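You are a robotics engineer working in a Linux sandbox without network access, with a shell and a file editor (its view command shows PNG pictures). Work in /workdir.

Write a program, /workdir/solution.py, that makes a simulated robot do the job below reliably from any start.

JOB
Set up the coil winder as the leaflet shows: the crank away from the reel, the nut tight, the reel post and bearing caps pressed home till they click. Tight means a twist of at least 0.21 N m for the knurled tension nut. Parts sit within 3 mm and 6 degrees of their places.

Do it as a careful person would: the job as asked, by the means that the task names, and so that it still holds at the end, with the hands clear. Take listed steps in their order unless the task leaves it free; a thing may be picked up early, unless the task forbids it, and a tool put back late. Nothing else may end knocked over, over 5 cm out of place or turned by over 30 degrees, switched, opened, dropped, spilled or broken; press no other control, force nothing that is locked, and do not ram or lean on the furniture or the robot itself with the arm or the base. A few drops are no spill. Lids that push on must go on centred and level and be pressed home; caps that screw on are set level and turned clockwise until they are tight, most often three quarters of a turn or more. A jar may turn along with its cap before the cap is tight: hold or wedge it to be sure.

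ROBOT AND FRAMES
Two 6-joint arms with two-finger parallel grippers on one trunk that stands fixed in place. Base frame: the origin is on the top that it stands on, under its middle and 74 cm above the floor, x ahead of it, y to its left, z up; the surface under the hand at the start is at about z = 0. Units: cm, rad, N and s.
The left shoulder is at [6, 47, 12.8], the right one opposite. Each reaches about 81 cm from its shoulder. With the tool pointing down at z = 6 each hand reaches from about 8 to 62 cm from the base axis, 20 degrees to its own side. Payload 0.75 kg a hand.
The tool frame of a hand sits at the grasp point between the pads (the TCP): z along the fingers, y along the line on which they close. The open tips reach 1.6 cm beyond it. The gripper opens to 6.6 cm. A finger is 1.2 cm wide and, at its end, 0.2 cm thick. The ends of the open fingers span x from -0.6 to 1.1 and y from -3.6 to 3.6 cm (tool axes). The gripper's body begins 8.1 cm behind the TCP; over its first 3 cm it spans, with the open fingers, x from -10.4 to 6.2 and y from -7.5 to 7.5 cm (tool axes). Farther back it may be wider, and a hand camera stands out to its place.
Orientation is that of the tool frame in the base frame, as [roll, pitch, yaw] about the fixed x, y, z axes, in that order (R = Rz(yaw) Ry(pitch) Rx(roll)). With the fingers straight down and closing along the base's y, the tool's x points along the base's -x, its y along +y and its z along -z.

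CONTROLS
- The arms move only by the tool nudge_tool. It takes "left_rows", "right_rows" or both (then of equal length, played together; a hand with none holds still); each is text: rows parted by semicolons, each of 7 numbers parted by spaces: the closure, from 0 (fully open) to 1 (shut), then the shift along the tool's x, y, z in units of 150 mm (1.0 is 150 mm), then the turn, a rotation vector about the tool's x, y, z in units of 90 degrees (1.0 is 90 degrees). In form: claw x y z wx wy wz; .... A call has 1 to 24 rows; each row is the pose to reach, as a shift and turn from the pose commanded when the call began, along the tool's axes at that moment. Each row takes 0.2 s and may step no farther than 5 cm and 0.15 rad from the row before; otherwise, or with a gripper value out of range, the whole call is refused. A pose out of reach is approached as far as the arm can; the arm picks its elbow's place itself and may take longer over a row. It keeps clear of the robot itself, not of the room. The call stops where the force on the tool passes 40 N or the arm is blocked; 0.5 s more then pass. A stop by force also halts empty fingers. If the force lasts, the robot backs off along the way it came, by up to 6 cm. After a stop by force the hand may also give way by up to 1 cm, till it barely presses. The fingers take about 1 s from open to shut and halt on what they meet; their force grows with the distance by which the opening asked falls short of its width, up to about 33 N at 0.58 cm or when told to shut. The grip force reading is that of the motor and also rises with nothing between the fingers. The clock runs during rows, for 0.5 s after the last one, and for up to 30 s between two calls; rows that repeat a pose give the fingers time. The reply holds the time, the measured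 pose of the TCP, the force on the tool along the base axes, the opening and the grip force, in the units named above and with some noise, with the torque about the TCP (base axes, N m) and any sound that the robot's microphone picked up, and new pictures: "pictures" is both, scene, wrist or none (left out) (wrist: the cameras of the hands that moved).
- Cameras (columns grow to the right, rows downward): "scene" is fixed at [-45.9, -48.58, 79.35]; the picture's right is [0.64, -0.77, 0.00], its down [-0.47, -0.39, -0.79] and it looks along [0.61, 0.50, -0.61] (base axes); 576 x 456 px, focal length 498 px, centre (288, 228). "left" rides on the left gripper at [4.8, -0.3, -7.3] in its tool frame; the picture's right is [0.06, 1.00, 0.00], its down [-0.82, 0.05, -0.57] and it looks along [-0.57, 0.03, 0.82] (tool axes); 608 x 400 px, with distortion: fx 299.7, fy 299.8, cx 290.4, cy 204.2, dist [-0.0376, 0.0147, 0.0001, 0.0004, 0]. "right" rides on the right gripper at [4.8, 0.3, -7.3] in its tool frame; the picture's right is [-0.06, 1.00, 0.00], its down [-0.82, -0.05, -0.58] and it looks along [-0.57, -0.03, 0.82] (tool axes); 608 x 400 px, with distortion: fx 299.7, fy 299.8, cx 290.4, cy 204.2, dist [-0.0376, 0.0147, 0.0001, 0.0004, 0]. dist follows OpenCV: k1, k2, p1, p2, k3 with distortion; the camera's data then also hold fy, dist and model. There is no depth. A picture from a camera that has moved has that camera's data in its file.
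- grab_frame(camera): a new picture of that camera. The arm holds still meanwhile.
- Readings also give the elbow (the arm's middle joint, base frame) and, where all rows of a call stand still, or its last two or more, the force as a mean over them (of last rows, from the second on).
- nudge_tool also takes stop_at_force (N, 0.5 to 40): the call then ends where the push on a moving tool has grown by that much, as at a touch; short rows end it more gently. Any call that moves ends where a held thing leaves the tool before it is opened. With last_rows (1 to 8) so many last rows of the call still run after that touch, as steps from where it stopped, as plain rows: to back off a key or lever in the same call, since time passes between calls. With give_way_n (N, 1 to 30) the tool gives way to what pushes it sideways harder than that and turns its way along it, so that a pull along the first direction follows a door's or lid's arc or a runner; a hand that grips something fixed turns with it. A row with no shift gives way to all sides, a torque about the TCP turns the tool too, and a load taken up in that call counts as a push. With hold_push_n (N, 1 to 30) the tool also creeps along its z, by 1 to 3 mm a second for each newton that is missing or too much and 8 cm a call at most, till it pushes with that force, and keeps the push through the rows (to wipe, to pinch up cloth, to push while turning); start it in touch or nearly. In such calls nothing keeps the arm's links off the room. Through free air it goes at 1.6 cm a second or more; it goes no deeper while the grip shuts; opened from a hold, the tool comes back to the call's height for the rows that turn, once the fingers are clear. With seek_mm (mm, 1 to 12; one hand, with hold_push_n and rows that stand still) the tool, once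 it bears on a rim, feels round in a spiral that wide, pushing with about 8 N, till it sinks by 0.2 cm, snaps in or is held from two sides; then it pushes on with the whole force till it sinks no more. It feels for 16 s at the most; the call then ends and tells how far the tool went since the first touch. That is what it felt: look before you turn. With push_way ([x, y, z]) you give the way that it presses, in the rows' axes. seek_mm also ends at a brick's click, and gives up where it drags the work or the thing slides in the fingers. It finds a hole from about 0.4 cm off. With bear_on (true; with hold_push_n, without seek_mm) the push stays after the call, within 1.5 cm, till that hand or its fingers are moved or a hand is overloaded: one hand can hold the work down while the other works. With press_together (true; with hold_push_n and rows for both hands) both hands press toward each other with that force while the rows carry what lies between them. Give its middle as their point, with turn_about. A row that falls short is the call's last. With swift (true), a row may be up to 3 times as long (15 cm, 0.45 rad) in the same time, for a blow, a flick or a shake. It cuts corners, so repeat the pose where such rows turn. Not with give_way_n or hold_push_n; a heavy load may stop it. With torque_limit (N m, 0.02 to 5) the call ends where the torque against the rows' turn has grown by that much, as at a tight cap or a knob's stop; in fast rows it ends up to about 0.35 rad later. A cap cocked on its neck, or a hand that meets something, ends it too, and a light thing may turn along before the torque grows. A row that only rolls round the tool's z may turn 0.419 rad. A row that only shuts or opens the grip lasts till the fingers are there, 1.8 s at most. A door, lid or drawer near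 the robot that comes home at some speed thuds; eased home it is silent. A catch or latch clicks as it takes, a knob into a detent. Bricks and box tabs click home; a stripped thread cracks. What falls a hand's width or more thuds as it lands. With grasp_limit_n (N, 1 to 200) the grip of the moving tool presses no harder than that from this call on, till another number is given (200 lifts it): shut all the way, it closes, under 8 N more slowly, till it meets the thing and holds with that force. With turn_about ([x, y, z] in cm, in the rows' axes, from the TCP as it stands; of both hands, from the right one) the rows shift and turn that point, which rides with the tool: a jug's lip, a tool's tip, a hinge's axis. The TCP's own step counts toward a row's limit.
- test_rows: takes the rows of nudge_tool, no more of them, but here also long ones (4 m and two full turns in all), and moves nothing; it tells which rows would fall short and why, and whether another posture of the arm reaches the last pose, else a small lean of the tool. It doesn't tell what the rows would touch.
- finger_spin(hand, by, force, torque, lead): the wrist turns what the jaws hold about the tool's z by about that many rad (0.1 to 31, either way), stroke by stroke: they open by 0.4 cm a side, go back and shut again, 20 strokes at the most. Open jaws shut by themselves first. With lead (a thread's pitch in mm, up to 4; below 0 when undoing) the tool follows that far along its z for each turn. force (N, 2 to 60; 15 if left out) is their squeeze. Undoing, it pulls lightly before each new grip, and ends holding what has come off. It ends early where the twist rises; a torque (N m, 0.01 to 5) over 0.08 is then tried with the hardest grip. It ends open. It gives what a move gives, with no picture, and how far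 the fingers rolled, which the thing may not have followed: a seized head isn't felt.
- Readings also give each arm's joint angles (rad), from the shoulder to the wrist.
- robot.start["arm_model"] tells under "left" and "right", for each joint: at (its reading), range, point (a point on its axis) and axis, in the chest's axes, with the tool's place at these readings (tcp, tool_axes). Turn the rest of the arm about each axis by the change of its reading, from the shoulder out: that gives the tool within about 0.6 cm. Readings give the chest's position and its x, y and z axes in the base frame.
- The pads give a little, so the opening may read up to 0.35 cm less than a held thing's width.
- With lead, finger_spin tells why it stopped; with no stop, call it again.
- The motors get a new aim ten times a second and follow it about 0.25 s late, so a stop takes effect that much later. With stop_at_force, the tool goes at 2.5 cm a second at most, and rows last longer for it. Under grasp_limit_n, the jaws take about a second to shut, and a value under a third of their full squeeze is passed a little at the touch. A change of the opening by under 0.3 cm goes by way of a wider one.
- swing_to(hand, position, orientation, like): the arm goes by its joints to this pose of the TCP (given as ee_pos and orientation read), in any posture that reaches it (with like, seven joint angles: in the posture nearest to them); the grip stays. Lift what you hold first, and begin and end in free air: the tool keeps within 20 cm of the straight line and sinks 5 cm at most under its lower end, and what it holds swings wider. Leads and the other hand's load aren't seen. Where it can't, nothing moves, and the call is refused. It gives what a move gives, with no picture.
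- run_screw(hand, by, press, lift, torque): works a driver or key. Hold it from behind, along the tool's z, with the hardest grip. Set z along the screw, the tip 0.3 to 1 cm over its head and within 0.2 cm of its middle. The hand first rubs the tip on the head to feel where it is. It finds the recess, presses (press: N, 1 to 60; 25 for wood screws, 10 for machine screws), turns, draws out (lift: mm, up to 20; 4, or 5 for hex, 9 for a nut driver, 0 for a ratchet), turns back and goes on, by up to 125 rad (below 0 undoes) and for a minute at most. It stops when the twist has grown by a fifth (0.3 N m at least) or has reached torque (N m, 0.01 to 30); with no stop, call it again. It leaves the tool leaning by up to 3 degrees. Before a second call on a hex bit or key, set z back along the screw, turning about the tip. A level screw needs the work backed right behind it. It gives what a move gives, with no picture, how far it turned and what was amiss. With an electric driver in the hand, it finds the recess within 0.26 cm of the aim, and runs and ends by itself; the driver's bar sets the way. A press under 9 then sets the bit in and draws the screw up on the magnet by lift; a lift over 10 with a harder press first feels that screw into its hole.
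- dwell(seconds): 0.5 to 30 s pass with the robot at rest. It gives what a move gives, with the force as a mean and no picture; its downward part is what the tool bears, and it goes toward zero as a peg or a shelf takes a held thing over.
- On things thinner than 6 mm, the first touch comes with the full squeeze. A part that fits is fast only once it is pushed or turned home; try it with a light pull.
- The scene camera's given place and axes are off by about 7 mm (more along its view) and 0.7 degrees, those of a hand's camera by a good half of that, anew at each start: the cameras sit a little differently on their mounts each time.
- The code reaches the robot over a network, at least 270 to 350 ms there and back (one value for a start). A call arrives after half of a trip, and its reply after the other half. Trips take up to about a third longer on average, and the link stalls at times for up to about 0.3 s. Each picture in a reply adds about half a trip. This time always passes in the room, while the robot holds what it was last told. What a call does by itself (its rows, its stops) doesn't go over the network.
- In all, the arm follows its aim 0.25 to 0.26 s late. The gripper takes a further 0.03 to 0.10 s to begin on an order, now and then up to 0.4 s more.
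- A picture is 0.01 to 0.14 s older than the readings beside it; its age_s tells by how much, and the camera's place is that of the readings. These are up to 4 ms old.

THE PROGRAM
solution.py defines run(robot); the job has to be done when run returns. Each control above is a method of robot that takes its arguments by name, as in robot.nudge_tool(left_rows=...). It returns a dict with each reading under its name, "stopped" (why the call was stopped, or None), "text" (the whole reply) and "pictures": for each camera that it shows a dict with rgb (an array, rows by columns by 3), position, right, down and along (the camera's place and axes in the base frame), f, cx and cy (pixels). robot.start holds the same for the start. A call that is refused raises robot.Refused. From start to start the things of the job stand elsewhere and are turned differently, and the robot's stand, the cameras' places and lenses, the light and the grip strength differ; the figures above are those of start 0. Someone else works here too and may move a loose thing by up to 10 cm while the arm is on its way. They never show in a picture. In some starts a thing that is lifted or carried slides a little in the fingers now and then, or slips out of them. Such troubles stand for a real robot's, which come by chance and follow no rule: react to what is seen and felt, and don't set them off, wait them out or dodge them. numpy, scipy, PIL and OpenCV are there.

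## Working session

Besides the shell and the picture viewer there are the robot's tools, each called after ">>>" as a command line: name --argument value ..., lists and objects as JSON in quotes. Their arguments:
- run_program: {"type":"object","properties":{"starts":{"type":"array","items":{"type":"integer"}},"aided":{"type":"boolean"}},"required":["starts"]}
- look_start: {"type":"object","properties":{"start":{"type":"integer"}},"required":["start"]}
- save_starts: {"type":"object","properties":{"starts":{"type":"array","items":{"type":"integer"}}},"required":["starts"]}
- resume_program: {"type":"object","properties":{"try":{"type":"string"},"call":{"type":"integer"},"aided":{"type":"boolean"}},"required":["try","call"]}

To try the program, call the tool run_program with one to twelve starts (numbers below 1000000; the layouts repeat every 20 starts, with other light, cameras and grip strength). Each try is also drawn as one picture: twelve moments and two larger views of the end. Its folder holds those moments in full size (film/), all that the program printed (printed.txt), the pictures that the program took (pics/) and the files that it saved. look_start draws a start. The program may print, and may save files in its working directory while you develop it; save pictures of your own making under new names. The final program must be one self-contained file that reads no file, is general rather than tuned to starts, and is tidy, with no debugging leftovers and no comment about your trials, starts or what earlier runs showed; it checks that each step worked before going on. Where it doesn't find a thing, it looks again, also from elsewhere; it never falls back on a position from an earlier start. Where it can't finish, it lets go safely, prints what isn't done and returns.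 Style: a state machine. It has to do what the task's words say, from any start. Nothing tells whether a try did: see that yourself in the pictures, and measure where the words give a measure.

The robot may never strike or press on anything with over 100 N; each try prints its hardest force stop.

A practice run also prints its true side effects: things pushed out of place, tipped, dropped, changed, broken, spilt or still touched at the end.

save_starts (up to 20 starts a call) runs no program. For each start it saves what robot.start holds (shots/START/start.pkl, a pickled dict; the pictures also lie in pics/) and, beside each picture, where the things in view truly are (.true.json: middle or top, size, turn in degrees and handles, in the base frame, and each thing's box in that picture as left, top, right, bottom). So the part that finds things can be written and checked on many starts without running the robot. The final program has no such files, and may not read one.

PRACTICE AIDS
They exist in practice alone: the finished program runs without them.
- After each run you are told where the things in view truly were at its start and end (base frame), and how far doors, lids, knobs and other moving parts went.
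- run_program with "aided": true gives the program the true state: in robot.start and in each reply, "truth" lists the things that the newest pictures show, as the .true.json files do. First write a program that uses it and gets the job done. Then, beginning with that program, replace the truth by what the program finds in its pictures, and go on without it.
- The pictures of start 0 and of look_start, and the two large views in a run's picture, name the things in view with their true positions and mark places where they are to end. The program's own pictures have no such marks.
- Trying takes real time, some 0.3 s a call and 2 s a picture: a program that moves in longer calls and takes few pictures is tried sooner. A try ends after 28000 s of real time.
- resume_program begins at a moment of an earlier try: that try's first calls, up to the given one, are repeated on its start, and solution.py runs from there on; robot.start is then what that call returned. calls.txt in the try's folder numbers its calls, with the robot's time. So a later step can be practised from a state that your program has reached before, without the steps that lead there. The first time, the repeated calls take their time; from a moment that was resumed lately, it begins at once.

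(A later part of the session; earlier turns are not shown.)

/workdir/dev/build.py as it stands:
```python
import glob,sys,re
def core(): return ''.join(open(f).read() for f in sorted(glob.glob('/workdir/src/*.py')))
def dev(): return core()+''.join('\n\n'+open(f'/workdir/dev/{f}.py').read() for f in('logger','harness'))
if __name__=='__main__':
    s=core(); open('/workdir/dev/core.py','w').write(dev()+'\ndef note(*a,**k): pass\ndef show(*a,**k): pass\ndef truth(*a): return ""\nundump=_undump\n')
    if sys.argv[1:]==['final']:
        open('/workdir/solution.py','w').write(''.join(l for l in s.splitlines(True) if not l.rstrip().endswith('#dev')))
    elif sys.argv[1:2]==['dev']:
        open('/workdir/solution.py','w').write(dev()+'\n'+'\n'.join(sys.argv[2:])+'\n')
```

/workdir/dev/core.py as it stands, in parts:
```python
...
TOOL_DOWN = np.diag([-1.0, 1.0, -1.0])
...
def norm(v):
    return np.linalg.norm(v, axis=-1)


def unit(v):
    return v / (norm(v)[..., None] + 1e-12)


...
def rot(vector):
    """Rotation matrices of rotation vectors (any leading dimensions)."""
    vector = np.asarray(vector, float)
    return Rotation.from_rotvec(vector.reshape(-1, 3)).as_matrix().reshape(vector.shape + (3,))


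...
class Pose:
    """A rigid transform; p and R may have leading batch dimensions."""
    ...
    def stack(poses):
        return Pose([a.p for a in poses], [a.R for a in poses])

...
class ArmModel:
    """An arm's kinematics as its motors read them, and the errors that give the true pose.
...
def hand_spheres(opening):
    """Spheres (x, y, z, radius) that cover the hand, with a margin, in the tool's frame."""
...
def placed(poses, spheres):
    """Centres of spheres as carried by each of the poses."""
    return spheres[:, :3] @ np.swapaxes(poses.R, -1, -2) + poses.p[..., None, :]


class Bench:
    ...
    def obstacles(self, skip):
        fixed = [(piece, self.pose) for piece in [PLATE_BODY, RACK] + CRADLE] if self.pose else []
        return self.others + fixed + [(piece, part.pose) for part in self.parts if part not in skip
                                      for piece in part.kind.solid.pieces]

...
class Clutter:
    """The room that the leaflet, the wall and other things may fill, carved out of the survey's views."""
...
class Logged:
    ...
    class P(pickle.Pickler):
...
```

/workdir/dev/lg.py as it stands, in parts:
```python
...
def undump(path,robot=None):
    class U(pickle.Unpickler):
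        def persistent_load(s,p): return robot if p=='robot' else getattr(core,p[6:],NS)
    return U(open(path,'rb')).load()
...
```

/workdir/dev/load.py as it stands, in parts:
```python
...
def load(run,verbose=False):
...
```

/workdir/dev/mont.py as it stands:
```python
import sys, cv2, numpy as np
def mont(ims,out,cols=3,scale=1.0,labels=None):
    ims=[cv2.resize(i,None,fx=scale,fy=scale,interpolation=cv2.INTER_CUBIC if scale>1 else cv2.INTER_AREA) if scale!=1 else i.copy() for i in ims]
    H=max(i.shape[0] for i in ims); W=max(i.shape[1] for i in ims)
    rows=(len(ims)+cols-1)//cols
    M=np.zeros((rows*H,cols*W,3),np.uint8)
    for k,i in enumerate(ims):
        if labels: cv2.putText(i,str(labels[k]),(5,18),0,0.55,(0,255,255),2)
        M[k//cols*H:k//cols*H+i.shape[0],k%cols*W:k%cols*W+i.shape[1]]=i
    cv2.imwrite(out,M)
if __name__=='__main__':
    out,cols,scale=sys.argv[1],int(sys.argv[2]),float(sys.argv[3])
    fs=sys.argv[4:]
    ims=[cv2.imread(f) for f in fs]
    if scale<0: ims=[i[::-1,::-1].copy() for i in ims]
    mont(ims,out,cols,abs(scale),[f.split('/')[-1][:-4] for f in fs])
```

View /workdir/v/m.png

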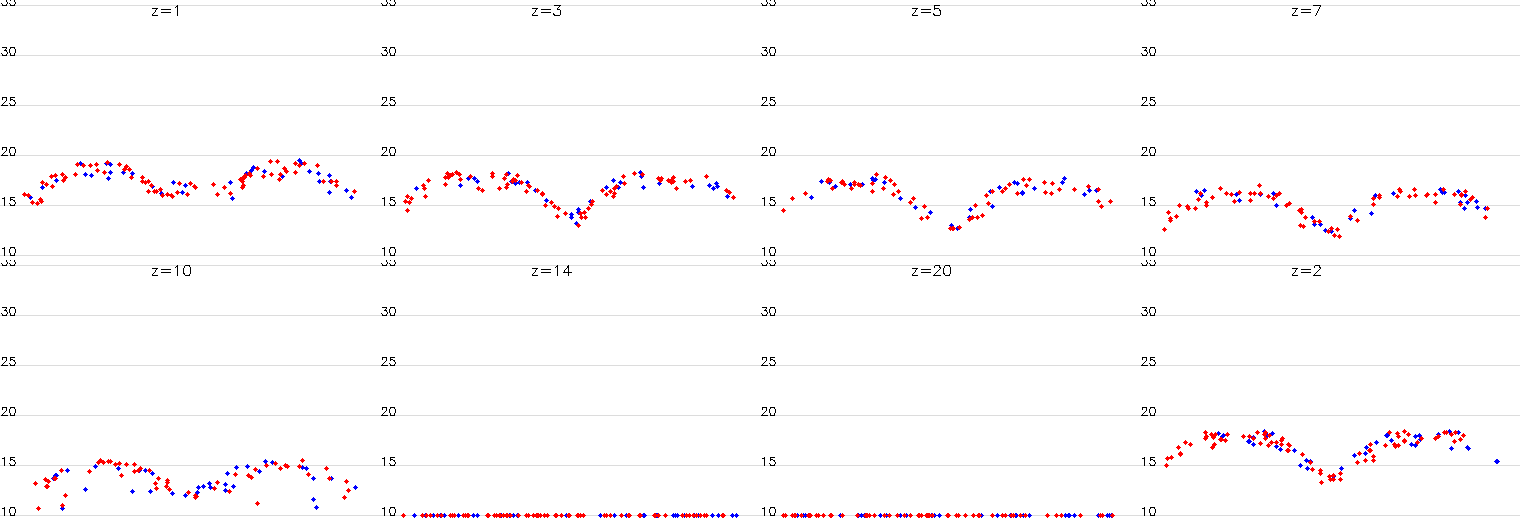

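```bash
cd /workdir && cat > dev/selffit.py <<'E'
from lg import *
from scipy.optimize import least_squares
D=np.load('/tmp/sweep.npy')
st=pickle.load(open(f'runs/020_start0/sweep.pkl','rb'))[1]; m=ArmModel(st,'left'); S=m.shoulder; print(S)
R=rot(D[:,3:4]*Z)@rot(D[:,4:5]*Y)@TOOL_DOWN; P=Pose(np.c_[D[:,6],0*D[:,6],D[:,2]-S[2]],R); hit=D[:,6]>10
H=hand_spheres(3); C=placed(P,H)
d=(norm(C)-H[:,3]); k=d.argmin(1); print('sphere',np.percentile(d.min(1)[hit],[0,1,10,50,90,99,100]),np.percentile(d.min(1)[~hit],[0,1,10]))
def gap(x):
    h=x[4:].reshape(-1,4); h=np.vstack([h,h*[1,-1,1,1]]); c=placed(P,h)
    q=np.stack([norm(c[...,:2])-x[0],c[...,2]-x[1]],-1)
    return (norm(np.maximum(q,0))+np.minimum(q.max(-1),0)-h[:,3]).min(1)
def res(x):
    g=gap(x); return np.where(hit,g,np.minimum(g,0))
for h0 in ([[0,7,-9.5,3]],[[0,7,-9.5,3],[0,0,-18,6]],[[1,7,-9.5,3],[0,0,-18,6],[5,1,-8,3],[-9,1,-12,3]],[[1,7,-9.5,3],[-2,7,-9.5,3],[0,0,-18,6],[5,1,-8,3],[-9,1,-12,3],[0,3,0,1]]):
    r=least_squares(res,np.r_[7,3,0,0,np.ravel(h0)],loss='soft_l1',f_scale=.3); e=res(r.x); print(r.x[:2],r.x[4:].reshape(-1,4).round(1).tolist(),np.percentile(e[hit],[0,1,10,50,90,99,100]),np.percentile(e[~hit],[0,1,5]))
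for i in np.argsort(-e)[:25]: print(D[i].round(2),e[i].round(2))
E
./py dev/selffit.py
```

```text
[ 6.02 46.99 12.81]
sphere [ 2.135  3.426  6.065  8.923 10.768 12.27  13.085] [4.889 5.436 6.689]
[-2.503 -9.467] [[-0.0, 3.4, -5.2, 17.9]] [-2.751 -1.749 -0.963  0.005  1.279  3.803  7.909] [-0.717 -0.152  0.   ]
[11.352 -3.018] [[0.0, 3.9, -1.6, 1.8], [-0.2, 3.0, -10.4, 4.7]] [-2.488 -1.518 -0.787 -0.     0.789  3.693  4.505] [0. 0. 0.]
[24.535  9.722] [[0.0, 3.5, -1.0, -11.6], [-0.2, 2.2, -14.0, -7.6], [1.7, 5.1, -5.5, -12.0], [-1.9, -5.3, -5.0, -12.4]] [-2.385 -1.385 -0.593  0.02   0.541  3.849  3.884] [0. 0. 0.]
[ 7.645 -5.354] [[-3.4, 3.4, 2.6, 1.1], [-0.1, 3.6, -4.6, 6.6], [0.0, -3.6, -9.8, 8.1], [-0.0, 7.6, 1.7, 1.0], [-11.4, 3.9, -11.0, 2.3], [2.2, -3.9, 1.3, 2.6]] [-2.345 -1.346 -0.737  0.004  0.663  1.923  2.673] [0. 0. 0.]
[ 0.    0.83 14.   -0.35 -0.61  0.   12.6   2.  ] 2.67
[ 1.   -0.31 14.   -2.72  0.61  0.   12.7   0.  ] 2.58
[ 1.   -1.2  14.   -0.39 -0.61  0.6  12.5   0.  ] 2.53
[ 1.    0.25 14.   -0.37 -0.61  0.   12.4   0.  ] 2.51
[ 0.   -0.21 14.    2.64  0.61  0.   12.8   1.  ] 2.49
[ 1.   -1.63 14.    0.52 -0.61  0.6  12.9   0.  ] 2.48
[ 0.    0.82 14.   -2.67  0.61  0.6  12.6   1.  ] 2.41
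[ 1.    0.41  2.    0.04 -0.35  0.   20.6   0.  ] 2.35
[ 0.    1.34 14.   -0.57 -0.61  0.6  12.8   1.  ] 2.33
[ 0.   -0.25  1.    0.01  0.    0.   17.2   1.  ] 2.31
[ 0.    1.47 14.   -2.67  0.61  0.6  12.4   1.  ] 2.27
[ 1.   -0.4   2.   -0.01 -0.35  0.   20.4   0.  ] 2.26
[ 0.    0.34 14.   -2.59  0.61  0.   12.6   1.  ] 2.25
[ 0.    0.99  1.   -0.04 -0.17  0.6  18.9   2.  ] 2.12
[ 0.    0.47 14.    0.63 -0.61  0.   12.5   2.  ] 2.09
[ 1.   -0.97 10.    2.77  0.61  0.   17.3   0.  ] 2.06
[ 0.    0.41 14.    0.65 -0.61  0.6  12.4   2.  ] 2.03
[ 0.    0.73  3.    0.08 -0.35  0.6  19.9   2.  ] 1.99
[ 1.   -0.49 14.   -0.71 -0.61  0.6  12.4   0.  ] 1.96
[ 1.   -0.78  1.   -0.07  0.    0.   17.    0.  ] 1.9
[ 0.    0.98  2.   -0.01 -0.17  0.6  18.1   2.  ] 1.87
[ 0.    0.35  1.    0.07  0.    0.   16.9   2.  ] 1.81
[ 0.   -0.24  1.    0.03 -0.35  0.   20.3   1.  ] 1.8
[ 0.    0.07 14.   -0.75 -0.61  0.6  12.    2.  ] 1.79
[ 0.    0.37  2.   -0.12 -0.17  0.6  18.4   2.  ] 1.77
```

```bash
cd /workdir && cat > dev/selffit.py <<'E'
from lg import *
from scipy.optimize import least_squares
D=np.load('/tmp/sweep.npy')
S=np.array([0,0,12.81])
R=rot(D[:,3:4]*Z)@rot(D[:,4:5]*Y)@TOOL_DOWN; P=Pose(np.c_[D[:,6],0*D[:,6],D[:,2]],R); hit=D[:,6]>10
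w=P.p-20*R[:,:,2]-S; bend=np.arccos(norm(w)/60.6); sh=np.arccos(unit(w)[:,2])-bend-0.2
U=np.c_[unit(w[:,:2])*np.sin(sh)[:,None],np.cos(sh)]
def cyl(c,r,top):
    q=np.stack([norm(c[...,:2])-r,c[...,2]-top],-1); return norm(np.maximum(q,0))+np.minimum(q.max(-1),0)
def gaps(x):
    h=x[5:].reshape(-1,4); h=np.vstack([h,h*[1,-1,1,1]]); c=placed(P,h)
    t=np.clip(((c-S)*U[:,None]).sum(-1),0,25)
    return np.stack([cyl(c,*x[:2]),cyl(c,*x[2:4]),norm(c-S-t[...,None]*U[:,None])-x[4]],1)-h[:,3]
def res(x):
    g=gaps(x).min((1,2)); return np.r_[np.where(hit,g,np.minimum(g,0)),0.15*(x-x0)]
rng=np.random.default_rng(0)
x0=np.r_[9,8,6,15,3,np.ravel([[0,7,-9.5,2],[0,2,-16,4],[5,1,-8,2.5],[-9,1,-12,2.5],[0,3.5,0,1]])]
for k in range(8):
    r=least_squares(res,x0+rng.normal(size=len(x0))*(k>0),loss='soft_l1',f_scale=.5,max_nfev=60); e=res(r.x)[:len(D)]; print(round(r.cost),r.x[:5].round(1),r.x[5:].reshape(-1,4).round(1).tolist(),np.percentile(e[hit],[0,1,10,90,99,100]).round(1),np.percentile(e[~hit],[0,1,5]).round(1))
E
./py dev/selffit.py
```

```text
227 [12.8 11.1  6.  17.9  3. ] [[-0.8, 11.7, -9.9, -0.2], [-0.5, 1.9, -16.7, 3.2], [5.1, 3.2, -7.4, -1.3], [-11.5, 4.8, -9.4, -3.0], [-0.1, 3.8, -1.6, 0.4]] [-2.3 -1.5 -0.8  0.8  1.6  1.9] [-0.4 -0.3 -0.2]
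174 [11.3  9.4  3.6 18.6  4.4] [[-0.0, 3.8, -8.9, 3.7], [0.5, 1.8, -18.2, 3.5], [7.0, 1.9, -7.5, -0.9], [-9.6, 1.1, -11.7, 1.6], [0.0, 3.9, -1.2, 1.7]] [-1.7 -1.3 -0.7  0.6  1.2  1.6] [-0.2  0.   0. ]
174 [11.4  9.5  3.9 18.5  3. ] [[-0.0, 3.8, -8.9, 3.6], [-0.9, 1.8, -18.4, 4.7], [6.7, 1.5, -7.8, -0.7], [-9.7, -1.3, -11.6, 1.3], [0.0, 3.9, -1.2, 1.6]] [-1.7 -1.3 -0.7  0.7  1.2  1.6] [-0.2  0.   0. ]
159 [ 9.   8.  12.6  9.6  6.6] [[-0.1, 3.9, -3.7, 1.0], [0.1, 3.4, -9.5, 2.9], [0.1, 3.4, 0.7, -0.4], [-8.3, 0.0, -11.7, 1.7], [-0.1, 3.0, 0.9, -0.4]] [-2.1 -1.4 -0.6  0.6  1.3  2.1] [-0.6 -0.2  0. ]
177 [14.4 12.6  9.6 16.3  7.7] [[0.0, 4.7, -9.6, -0.2], [-1.5, 2.4, -17.8, 2.1], [4.9, 1.5, -8.6, -2.3], [-6.6, 1.2, -11.5, -0.5], [0.0, 3.8, -1.4, -1.3]] [-1.7 -1.3 -0.8  0.6  1.4  2.2] [0. 0. 0.]
219 [16.5 11.1 13.9 17.9  3. ] [[-0.1, 4.7, -10.6, -1.5], [-2.5, 2.6, -16.5, -0.9], [0.1, 3.9, -6.6, -1.7], [-10.6, 4.5, -14.1, -5.1], [-0.0, 3.6, -1.0, -3.2]] [-2.9 -1.7 -0.8  0.7  2.1  2.9] [0. 0. 0.]
175 [14.4 12.7  7.5 19.8  3. ] [[-0.0, 4.7, -9.7, -0.2], [-4.7, 4.4, -16.7, -0.7], [5.7, 2.6, -7.4, -3.2], [-8.9, 1.2, -11.7, -1.5], [-0.0, 3.8, -1.5, -1.3]] [-1.6 -1.3 -0.8  0.6  1.4  2. ] [-0.2 -0.1 -0. ]
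186 [14.8 12.  12.9 15.9  7.8] [[-0.1, 4.6, -8.9, -0.3], [-0.1, 3.3, -21.5, 2.8], [2.1, 2.5, -10.1, -0.8], [-10.0, 1.4, -12.6, -2.5], [-0.0, 3.3, 0.0, -2.0]] [-3.  -1.7 -0.8  0.6  1.2  1.7] [0. 0. 0.]
```

```bash
cd /workdir && sed -i '/^def undump/,/return U(open/d' dev/lg.py && cat >> dev/lg.py <<'E'
def ck(run,name):
    f=sorted(glob.glob(f'/workdir/runs/{run}/ck/*{name}*.pkl'))[0]; return core.undump(f,None)
def cpic(b,extra=()):
    h=(b.clutter.field<0).sum(-1)*.5; im=cv2.applyColorMap((h*8).clip(0,255).astype(np.uint8),cv2.COLORMAP_JET); im[h==0]=255; im=cv2.resize(im,None,fx=3,fy=3,interpolation=cv2.INTER_NEAREST)
    im=np.vstack([np.full((150,im.shape[1],3),245,np.uint8),im]); o=np.array(Clutter.AREA[0])-[25,0]
    for pc,P in b.obstacles(()): cv2.polylines(im,[cv2.convexHull((((P(pc.corners)[:,:2]-o)*6+1)[:,::-1]).astype(np.int32))],True,(0,0,0))
    return np.ascontiguousarray(im[::-1,::-1])
E
cat > /tmp/a.py <<'E'
from lg import *
ims=[]
for run,n in(('019_start0','0157_rec'),('019_start3','0513_choose'),('019_start7','0605_choose'),('019_start17','0217_choose')):
    f=sorted(glob.glob(f'runs/{run}/ck/*advance*'))[-1]; print(f)
    j=core.undump(f,None); ims.append(cpic(j.bench))
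cv2.imwrite('v/m.png',np.vstack([np.hstack(ims[:2]),np.hstack(ims[2:])]))
E
./py /tmp/a.py
```

```text
runs/019_start0/ck/0154_advance.pkl
runs/019_start3/ck/0438_advance.pkl
runs/019_start7/ck/0557_advance.pkl
runs/019_start17/ck/0151_advance.pkl
```

View /workdir/v/m.png

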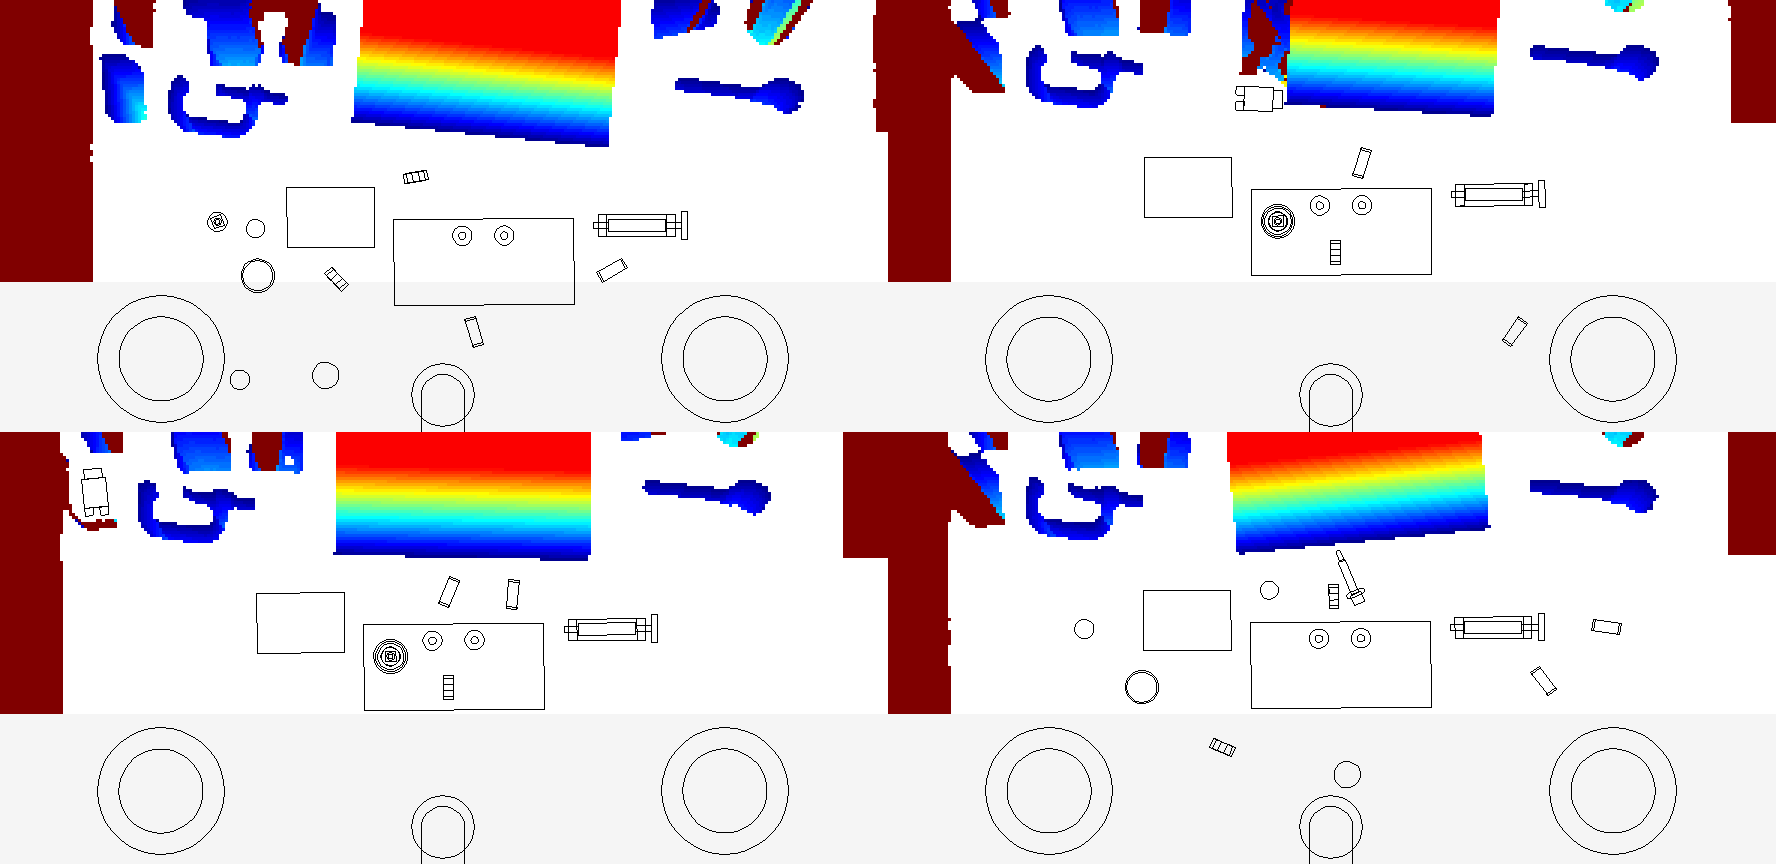

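```bash
cd /workdir && for s in 3 7; do echo "== $s"; grep -i "upright" runs/019_start$s/notes.txt | cut -c1-150 | head -22; done; echo == 17;  ./n 019_start17 150 200 "has\|found\|sunk\|settled" | head -40; cat > /tmp/b.py <<'E'
import json,glob,numpy as np
for s in (3,7):
    T={}
    for f in glob.glob(f'/workdir/shots/{s}/pics/*.true.json')+glob.glob(f'/workdir/shots/{s}/*.true.json'):
        j=json.load(open(f)); j=j if isinstance(j,list) else j.get('things',j)
        for t in j: T[(t['name'],*t['centre'])]=t
    print([(k,T[k]['yaw']) for k in T if 'upri' in k[0]])
E
python3 /tmp/b.py
```

```text
== 3
43 118s  found winder upright 0.78 [13.55  4.02  3.89] 0.01 T[-1.5  -2.2   0.09] y144.0 t0
43 118s  found winder upright 0.57 [49.34 11.97  0.8 ] 90.00 T[-93.42 -44.68  31.01] y118.0 t0
409 793s == plan winder upright right -1.10 1.60 3.20 lean 0.01 0.00 True [23.79 -0.77  0.8 ]
438 841s lose winder upright [49.34 11.97  0.8 ]
462 905s  has winder upright 0.53 [49.29 11.94  0.8 ] 90.00 T[-92.89 -44.42  31.01] y118.0 t0
462 905s lose winder upright [49.29 11.94  0.8 ]
487 997s  has winder upright 0.54 [49.34 12.    0.8 ] 90.01 T[-93.35 -44.96  31.02] y118.0 t0
487 997s lose winder upright [49.34 12.    0.8 ]
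513 1090s  has winder upright 0.53 [ 53.99 -49.62   0.8 ] 90.00 T[-303.94  486.22   39.  ] y90.0 t0
== 7
43 118s  found winder upright 0.67 [22.92 24.03  3.9 ] 0.03 T[ 5.81 -1.33  0.03] y-149.0 t0
43 118s  found winder upright 0.57 [55.78 58.01  0.8 ] 90.00 T[-135.84 -314.13   31.01] y137.0 t0
47 164s examined winder upright 0.67 winder upright 0.69 [22.87 23.99  3.89]
531 1003s == plan winder upright left -1.12 1.60 3.20 lean 0.01 0.00 True [23.29 -0.9   0.8 ]
557 1044s lose winder upright [55.78 58.01  0.8 ]
582 1109s  has winder upright 0.81 [41.63 26.82  3.9 ] 0.01 T[ 5.65 -2.17  0.02] y137.0 t0
582 1109s == plan winder upright left 0.48 4.00 5.60 lean 20.01 20.00 True [ 23.37 -12.3    0.8 ]
583 1117s lose winder upright [41.63 26.82  3.9 ]
587 1132s  has winder upright 0.80 [41.61 26.86  3.88] 0.01 T[ 5.93 -2.57  0.17] y137.0 t0
587 1132s == plan winder upright left 0.48 4.00 5.60 lean 19.99 20.00 True [ 23.37 -12.3    0.8 ]
589 1140s lose winder upright [41.61 26.86  3.88]
593 1156s  has winder upright 0.78 [41.6  26.85  3.88] 0.01 T[ 5.98 -2.54  0.16] y137.0 t0
593 1156s == plan winder upright left 0.48 4.00 5.60 lean 19.99 20.00 True [ 23.37 -12.3    0.8 ]
595 1164s lose winder upright [41.6  26.85  3.88]
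599 1179s  has winder upright 0.76 [41.61 26.85  3.89] 0.00 T[ 5.92 -2.53  0.14] y137.0 t0
599 1179s == plan winder upright left 0.48 4.00 5.60 lean 20.00 20.00 True [ 23.37 -12.3    0.8 ]
601 1187s lose winder upright [41.61 26.85  3.89]
605 1202s  has winder upright 0.76 [41.61 26.86  3.88] 0.01 T[ 5.93 -2.56  0.18] y137.0 t0
== 17
151 338s check 0.85 76 [-0.06 -0.14 -0.81 0.79 -0.66 -0.01] T[-0.49 -5.15 0.] y-146.0 t0
155 351s foot [0.69, 0.68, 0.52, 0.35, 0.45, 0.43, 0.54, 0.65, 0.7] [-26.8, -31.6, 5.2, 34.8, 28.7, 28.7, 24.5, 23.5, 23.5] 136
155 351s == plan winder upright right 50 4.00 5.60 lean 10.03 10.00 False [14. -9. 0.]
156 355s look 0.78 229 [-0.22 0.42 -0.01 -0. -0.01 0.2] T[0.46 -4.68 0.02] y-89.0 t0
162 363s between 0.71 219 [-0.1 -0.51 -0.01 -0. -0.01 0.19] T[0.46 -4.68 0.02] y-89.0 t0
164 366s closed 3.97 32.90 [1.38 -0.39 0.73 0.05 -0.29 -0.07]
167 376s expected T[-0.84 -2.9 -0.18] y69.0 t1 lean 9.71 [-0.06 -0.16 -0.99] 3.97
167 376s held [0.61 0.81 0.93 0.73 0.75 0.49 0.41 0.25 0.16] [-0.67 -0.3 0.17 0.21 -0.22 0.03]
172 382s set down -0.06
179 403s foot [0.7, 0.69, 0.64, 0.32, 0.36, 0.44, 0.44, 0.56, 0.71] [24.0, 23.9, 23.7, 18.1, 18.0, 9.9, 5.6, -10.2, -25.1] 156
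179 403s lose reel post [41.62 -2.96 1.15]
186 432s foot [0.76, 0.72, 0.4, 0.29, 0.4, 0.49, 0.48, 0.79, 0.75] [-23.6, -25.0, -23.0, 40.2, 28.8, 27.1, 26.3, 23.7, 23.5] 143
186 432s lose reel post [41.63 -3.02 1.16]
193 462s foot [0.69, 0.61, 0.42, 0.35, 0.42, 0.49, 0.51, 0.72, 0.67] [-24.9, -34.3, 6.0, 38.2, 29.0, 27.7, 27.4, 23.8, 23.7] 143
193 462s lose reel post [41.62 -2.98 1.16]
199 489s examined reel post 0.68 reel post 0.68 [41.63 -2.94 1.13]
[(('winder upright', 13.4, 3.8, 3.9), 144.0), (('winder upright', 40.0, 7.5, 3.9), 118.0)]
[(('winder upright', 23.5, 23.9, 3.9), -149.0), (('winder upright', 42.2, 26.6, 3.9), 137.0)]
```

```bash
cd /workdir && ./n 019_start7 582 590; ls runs/019_start7/dbg | tail -3; ls runs/019_start3/pics | head -8; python3 dev/mont.py v/m.jpg 3 0.5 runs/019_start7/dbg/0583* runs/019_start17/dbg/0179*; python3 dev/mont.py v/m2.jpg 4 0.7 $(ls runs/019_start3/pics/*_right.png | sed -n 4,9p) $(ls runs/019_start3/pics/*_left.png | sed -n 4,9p); cat src/b_camera.py
```

```text
582 1109s has bearing cap 0.84 [38.74 -11.6 0.9] 0.00 T[1.62 -1.98 -0.02] y85.0 t0
582 1109s has bearing cap 0.84 [39.16 -1.06 0.9] 0.00 T[2.42 -2.45 -0.03] y-113.0 t0
582 1109s has crank mandrel 0.83 [33.01 -28. 3.] 90.00 T[0.89 -10.97 0.02] y-90.0 t8
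582 1109s has winder upright 0.81 [41.63 26.82 3.9] 0.01 T[5.65 -2.17 0.02] y137.0 t0
582 1109s == plan winder upright left 0.48 4.00 5.60 lean 20.01 20.00 True [23.37 -12.3 0.8]
583 1117s look 0.16 229 [-1.53 1.92 -0.03 0. -0.01 0.12] T[7.19 -4.09 0.04] y137.0 t0
583 1117s lose winder upright [41.63 26.82 3.9]
587 1132s has bearing cap 0.84 [38.74 -11.6 0.9] 0.00 T[1.62 -1.98 -0.02] y85.0 t0
587 1132s has bearing cap 0.84 [39.16 -1.06 0.9] 0.00 T[2.42 -2.45 -0.03] y-113.0 t0
587 1132s has crank mandrel 0.83 [33.01 -28. 3.] 90.00 T[0.89 -10.97 0.02] y-90.0 t8
587 1132s has winder upright 0.80 [41.61 26.86 3.88] 0.01 T[5.93 -2.57 0.17] y137.0 t0
587 1132s == plan winder upright left 0.48 4.00 5.60 lean 19.99 20.00 True [23.37 -12.3 0.8]
589 1140s look 0.18 229 [-1.1 0.66 -0.02 0. -0. -0.48] T[7.04 -3.23 0.19] y137.0 t0
589 1140s lose winder upright [41.61 26.86 3.88]
0589_59_look_winder_upright.jpg
0595_60_look_winder_upright.jpg
0601_61_look_winder_upright.jpg
000_left.json
000_left.png
000_right.json
000_right.png
000_scene.json
000_scene.png
003_right.json
003_right.png


# ------------------------------------------------------------------------------------ pictures

class Lens:
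    """Projection between a hand camera's own frame and its picture."""

    def __init__(self, picture):
        self.focal = np.array([picture["f"], picture.get("fy", picture["f"])])
        self.centre = np.array([picture["cx"], picture["cy"]]) - 0.5
        self.dist = np.array(picture.get("dist", np.zeros(5)), float)
        self.shape = picture["rgb"].shape[:2]

    def project(self, points):
        flat = np.clip(points[..., :2] / np.maximum(points[..., 2:], 0.2), -3, 3)
        x, y = flat[..., 0], flat[..., 1]
        k1, k2, p1, p2, k3 = self.dist
        r2 = np.minimum(x * x + y * y, 2.0)
        gain = 1 + r2 * (k1 + r2 * (k2 + r2 * k3))
        bent = np.stack([x * gain + 2 * p1 * x * y + p2 * (r2 + 2 * x * x),
                         y * gain + 2 * p2 * x * y + p1 * (r2 + 2 * y * y)], -1)
        return bent * self.focal + self.centre

    def ray(self, pixels):
        pixels = np.asarray(pixels, float)
        rays = np.ones(pixels.shape[:-1] + (3,))
        rays[..., :2] = (pixels - self.centre) / self.focal
        for _ in range(3):
            rays[..., :2] += (pixels - self.project(rays)) / self.focal
        return unit(rays)


def sample(image, pixels):
    """Bilinear samples of an image, zero outside it."""
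    flat = np.asarray(pixels, np.float32).reshape(-1, 2)
    grid = np.zeros((len(flat) // 1024 + 1, 1024, 2), np.float32)
    grid.reshape(-1, 2)[:len(flat)] = flat
    values = cv2.remap(image, grid, None, cv2.INTER_LINEAR)
    return values.reshape((-1,) + image.shape[2:])[:len(flat)].reshape(pixels.shape[:-1] + image.shape[2:])


def edge_normals(lens, points, tangents):
    """Pixels of edge points given in the camera's frame, and the edges' normals in the picture."""
    pixels = lens.project(points)
    along = unit(lens.project(points + 0.01 * tangents) - pixels)
    return pixels, np.stack([along[:, 1], -along[:, 0]], -1)


def edge_peaks(image, pixels, normals, reach, keep=3):
    """The strongest colour steps within `reach` pixels along each normal: offsets and heights."""
    offsets = np.arange(-reach - 1.5, reach + 1.6, 0.5)
    along = np.stack([-normals[:, 1], normals[:, 0]], -1)[:, None]
    line = pixels[:, None] + offsets[:, None] * normals[:, None]
    profile = sum(sample(image, line + side * along).astype(np.float32) for side in (-1, 0, 1)) / 3
    slope = norm(profile[:, 2:] - profile[:, :-2])
    before, at, after = slope[:, :-2], slope[:, 1:-1], slope[:, 2:]
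    height = np.where((at >= before) & (at > after), at, 0)
    place = offsets[2:-2] + 0.25 * (before - after) / np.minimum(before - 2 * at + after, -1e-6)
    best = np.argsort(-height * np.exp(-0.5 * (offsets[2:-2] / reach) ** 2), axis=1)[:, :keep]
    return np.take_along_axis(place, best, 1), np.take_along_axis(height, best, 1)


def ramp(value, low, high):
    return np.clip((value - low) / (high - low), 0, 1)


def tones(rgb):
    """Redness, yellowness and brightness as logarithms, which light and colour cast only shift."""
    red, green, blue = np.moveaxis(np.log(rgb.astype(np.float32) + 8), -1, 0)
    return np.stack([red - green, green - blue, green], -1)


def colour_maps(image, wood):
    """How well each pixel suits each material, from 0 to 255; `wood` holds the bench top's tones."""
    red, yellow, light = np.moveaxis(tones(image) - wood, -1, 0)
    blue = ramp(yellow, -0.45, -0.6)
    green = ramp(red - 0.65 * np.minimum(yellow, 0), -0.17, -0.3)
    grey = ramp(yellow, -0.08, -0.2) * (1 - blue) * (1 - green)
    brass = ramp(yellow - np.maximum(red, 0), 0.14, 0.26)
    orange = ramp(red - 0.25 * yellow, 0.14, 0.24)
    plain = (1 - brass) * (1 - orange)
    maps = dict(blue=blue, green=green, grey=grey, brass=brass, orange=orange,
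                white=grey * ramp(light, -0.4, 0.25), black=grey * ramp(light, 0, -0.5),
                cork=plain * ramp(red + yellow, -0.06, 0.2),
                wood=plain * (1 - grey) * (1 - blue) * (1 - green) * ramp(light, -1.2, -0.8))
    return {name: (255 * share).astype(np.uint8) for name, share in maps.items()}


# Outline of the finger on the tool's +y side as its camera sees it, y counted from the pad:
# two points of the outer edge, the two corners of the tip, and a point of the inner edge.
FINGER_OUTLINE = np.array([[1.14, 0.811, 0.16], [0.852, 0.183, 1.6], [0.897, -0.007, 1.6],
                           [-0.131, -0.012, 1.6], [-1.899, 0.485, -3.22]])
FULL_OPENING = 6.6


def finger_outline(side, opening):
    return (FINGER_OUTLINE + opening / 2 * Y) * [1, side, 1]


class View:
    """A picture of a hand camera with the joint angles at which it was taken."""

    def __init__(self, arm, rgb, q, opening):
        self.arm, self.lens, self.q, self.opening = arm, arm.lens, q, opening
        self.image = cv2.GaussianBlur(np.ascontiguousarray(rgb, np.uint8), (0, 0), 0.7)
        self.update()

    def update(self):
        """Takes the camera's pose, and the area its fingers leave free, from the arm's model."""
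        model = self.arm.model
        self.tool = model.tool(self.q)
        self.pose = self.tool @ model.mount
        rows, columns = self.lens.shape
        self.free = np.zeros(self.lens.shape, np.uint8)
        self.free[2:-2, 2:-2] = 255
        for side in (-1, 1):
            outer, top, _, corner, inner = pixels = self.lens.project(
                model.mount.inv()(finger_outline(side, self.opening)))
            shoulder = outer + (outer - top) * 28 / max(outer[1] - top[1], 1)
            border = columns * (0.5 + side)
            shape = np.vstack([[border, shoulder[1]], shoulder, pixels, corner + 3 * (inner - corner),
                               [border, 2 * rows]]).round().astype(np.int32)
            cv2.fillPoly(self.free, [shape], 0)
            cv2.polylines(self.free, [shape], True, 0, 5)

    @cached_property
    def colours(self):
        return colour_maps(self.image, self.arm.wood)

    def local(self, points):
        return (points - self.pose.p) @ self.pose.R

    def project(self, points):
        return self.lens.project(self.local(points))

    def shows(self, points):
        local = self.local(points)
        return (sample(self.free, self.lens.project(local)) == 255) & (local[..., 2] > 2)

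    def on_plane(self, pixels, height):
        rays = self.lens.ray(pixels) @ self.pose.R.T
        return self.pose.p + rays * ((height - self.pose.p[2]) / np.minimum(rays[..., 2:], -0.05))


@dataclass
class Fit:
    """A shape's pose as fitted to pictures; `support` is the share of its edges that were found."""
    pose: Pose
    support: float
    count: int
    information: np.ndarray


MIN_EDGE = 3.0
FREE = np.array([3, 3, 3, 0.2, 0.2, 0.2])


def match_edges(shape, pose, view, reach, hidden):
    """Edge offsets found in one view, and their derivative by a step of the shape's pose."""
    points, tangents = shape.edges(pose.inv()(view.pose.p))
    points, tangents = pose(points), tangents @ pose.R.T
    local = view.local(points)
    pixels, normals = edge_normals(view.lens, local, tangents @ view.pose.R)
    use = local[:, 2] > 2
    for side in (-1, 0, 1):
        use &= sample(view.free, pixels + side * min(reach, 4) * normals) == 255
    if hidden and use.any():
        use[use] = ~hidden(points[use], view)
    points, local, pixels, normals = points[use], local[use], pixels[use], normals[use]
    offsets, heights = edge_peaks(view.image, pixels, normals, reach)
    slope = np.c_[normals, -(normals * local[:, :2]).sum(1) / local[:, 2]] * view.lens.focal[0] / local[:, 2:]
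    slope = slope @ view.pose.R.T
    return offsets, heights, np.c_[slope, np.cross(points - pose.p, slope)]


def edge_support(found, slope):
    """The share of edges found, with half the say for the direction in which the fewest were."""
    across = (unit(slope[:, :2]) @ circle(1, count=24)[:12, :2].T) ** 4
    return float(found.mean() + ((found @ across + found.mean()) / (across.sum(0) + 1)).min()) / 2


def fit_shape(shape, guess, views, sigma, reaches=(4, 2), hidden=None, axes=np.eye(3), start=None):
    """Fits a shape's edges to views. `sigma` tells how far, along and about `axes`, `guess` may be off."""
    both = np.kron(np.eye(2), axes)
    stiffness = both @ np.diag(np.asarray(sigma, float) ** -2) @ both.T
    pose, support, count, information = start or guess, 0.0, 0, np.zeros((6, 6))
    for reach in reaches:
        matches = [match_edges(shape, pose, view, reach, hidden) for view in views]
        offsets, heights, slope = (np.concatenate(parts) for parts in zip(*matches))
        count = len(offsets)
        if count < 8:
            return Fit(pose, 0.0, count, np.zeros((6, 6)))
        trust = np.where(heights > MIN_EDGE, heights / (heights + 12), 0)
        trust *= heights / (heights.max(1, keepdims=True) + 1e-9)
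        strayed, step = pose.minus(guess), np.zeros(6)
        for spread in np.geomspace(0.7 * reach, max(0.2 * reach, 0.6), 6):
            misses = offsets - (slope @ step)[:, None]
            weights = trust * np.exp(-0.5 * (misses / spread) ** 2)
            weights /= (weights.sum(1, keepdims=True) + 0.3) * max(spread, 0.8) ** 2
            information = slope.T @ (slope * weights.sum(1)[:, None])
            pull = slope.T @ (weights * misses).sum(1) - stiffness @ (strayed + step)
            step += np.linalg.solve(information + stiffness, pull)
        support = edge_support(((abs(misses) < max(0.2 * reach, 1.0)) & (trust > 0.1)).any(1), slope)
        pose = pose.moved(step)
    return Fit(pose, support, count, information)
```

View /workdir/v/m.jpg

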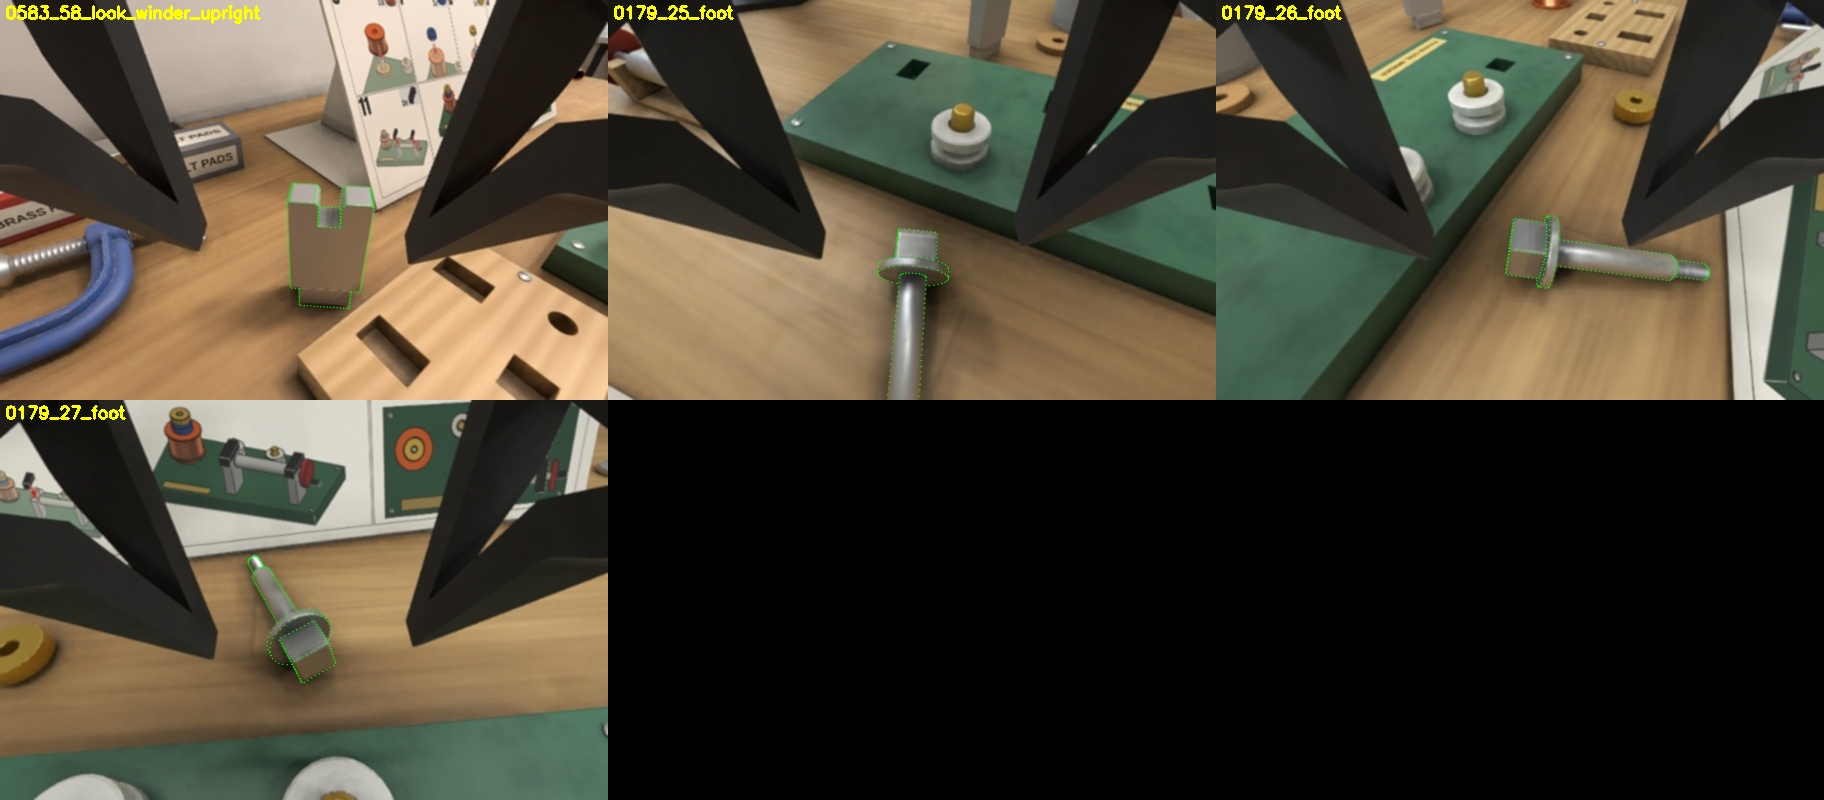

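View /workdir/v/m2.jpg

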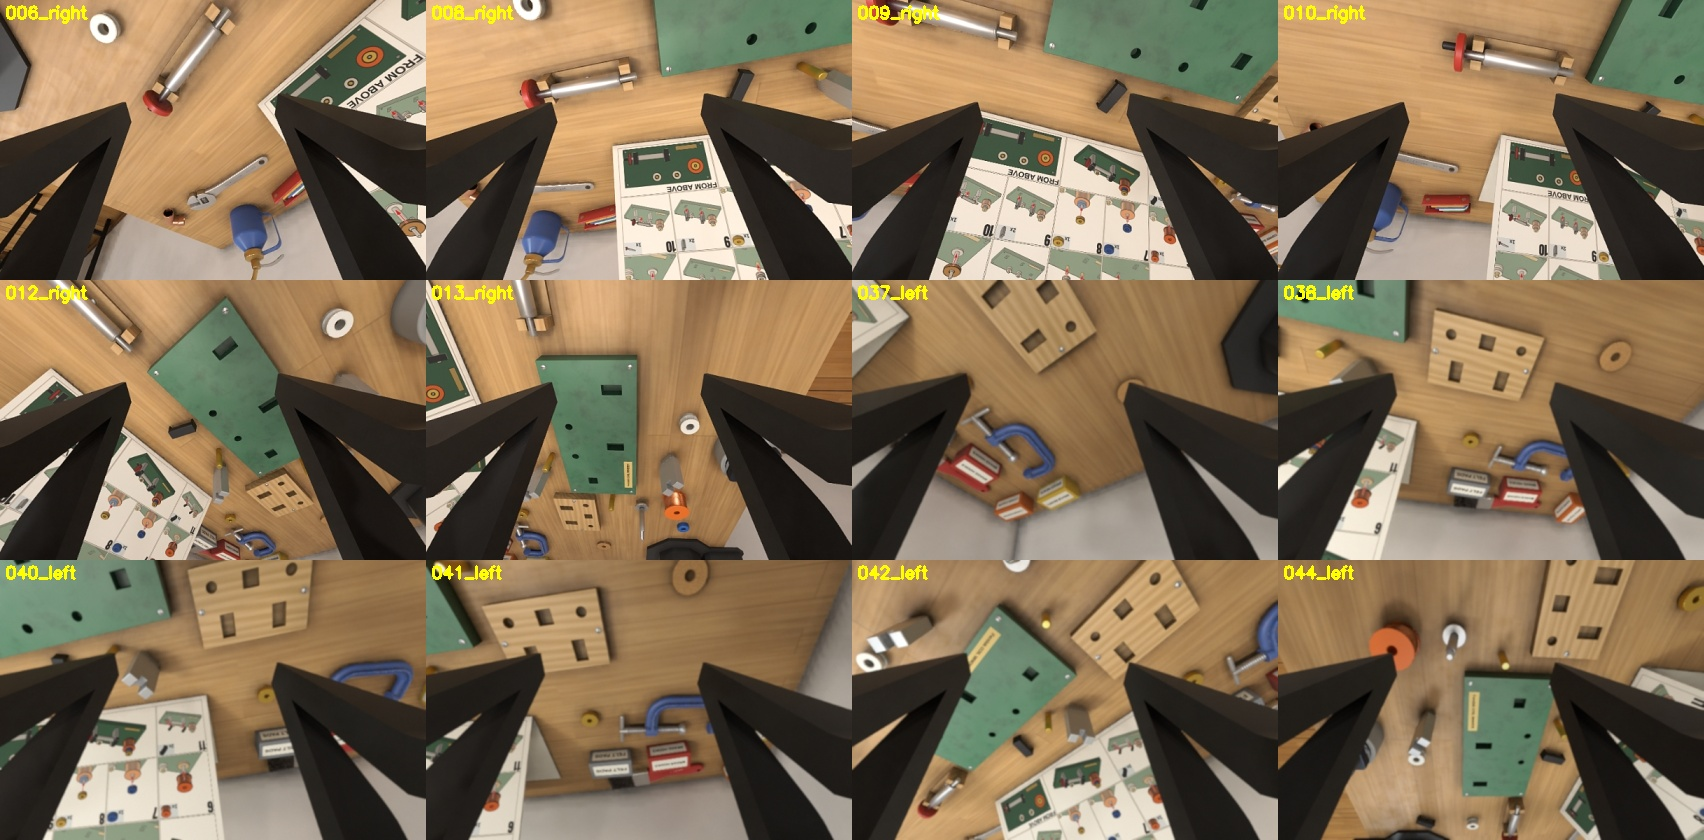

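```bash
cd /workdir
cp /tmp/sweep.npy dev/sweep.npy; python3 dev/build.py dev "STOP=lambda j,s:s.__name__=='choose'" "Crew.look_for_parts=lambda *a:None" "Clutter=lambda *a:None"; df -h /workdir | tail -1; du -sh runs
```

```text
/dev/vda        252G  3.8G   78G   5% /
1.8G	runs
```

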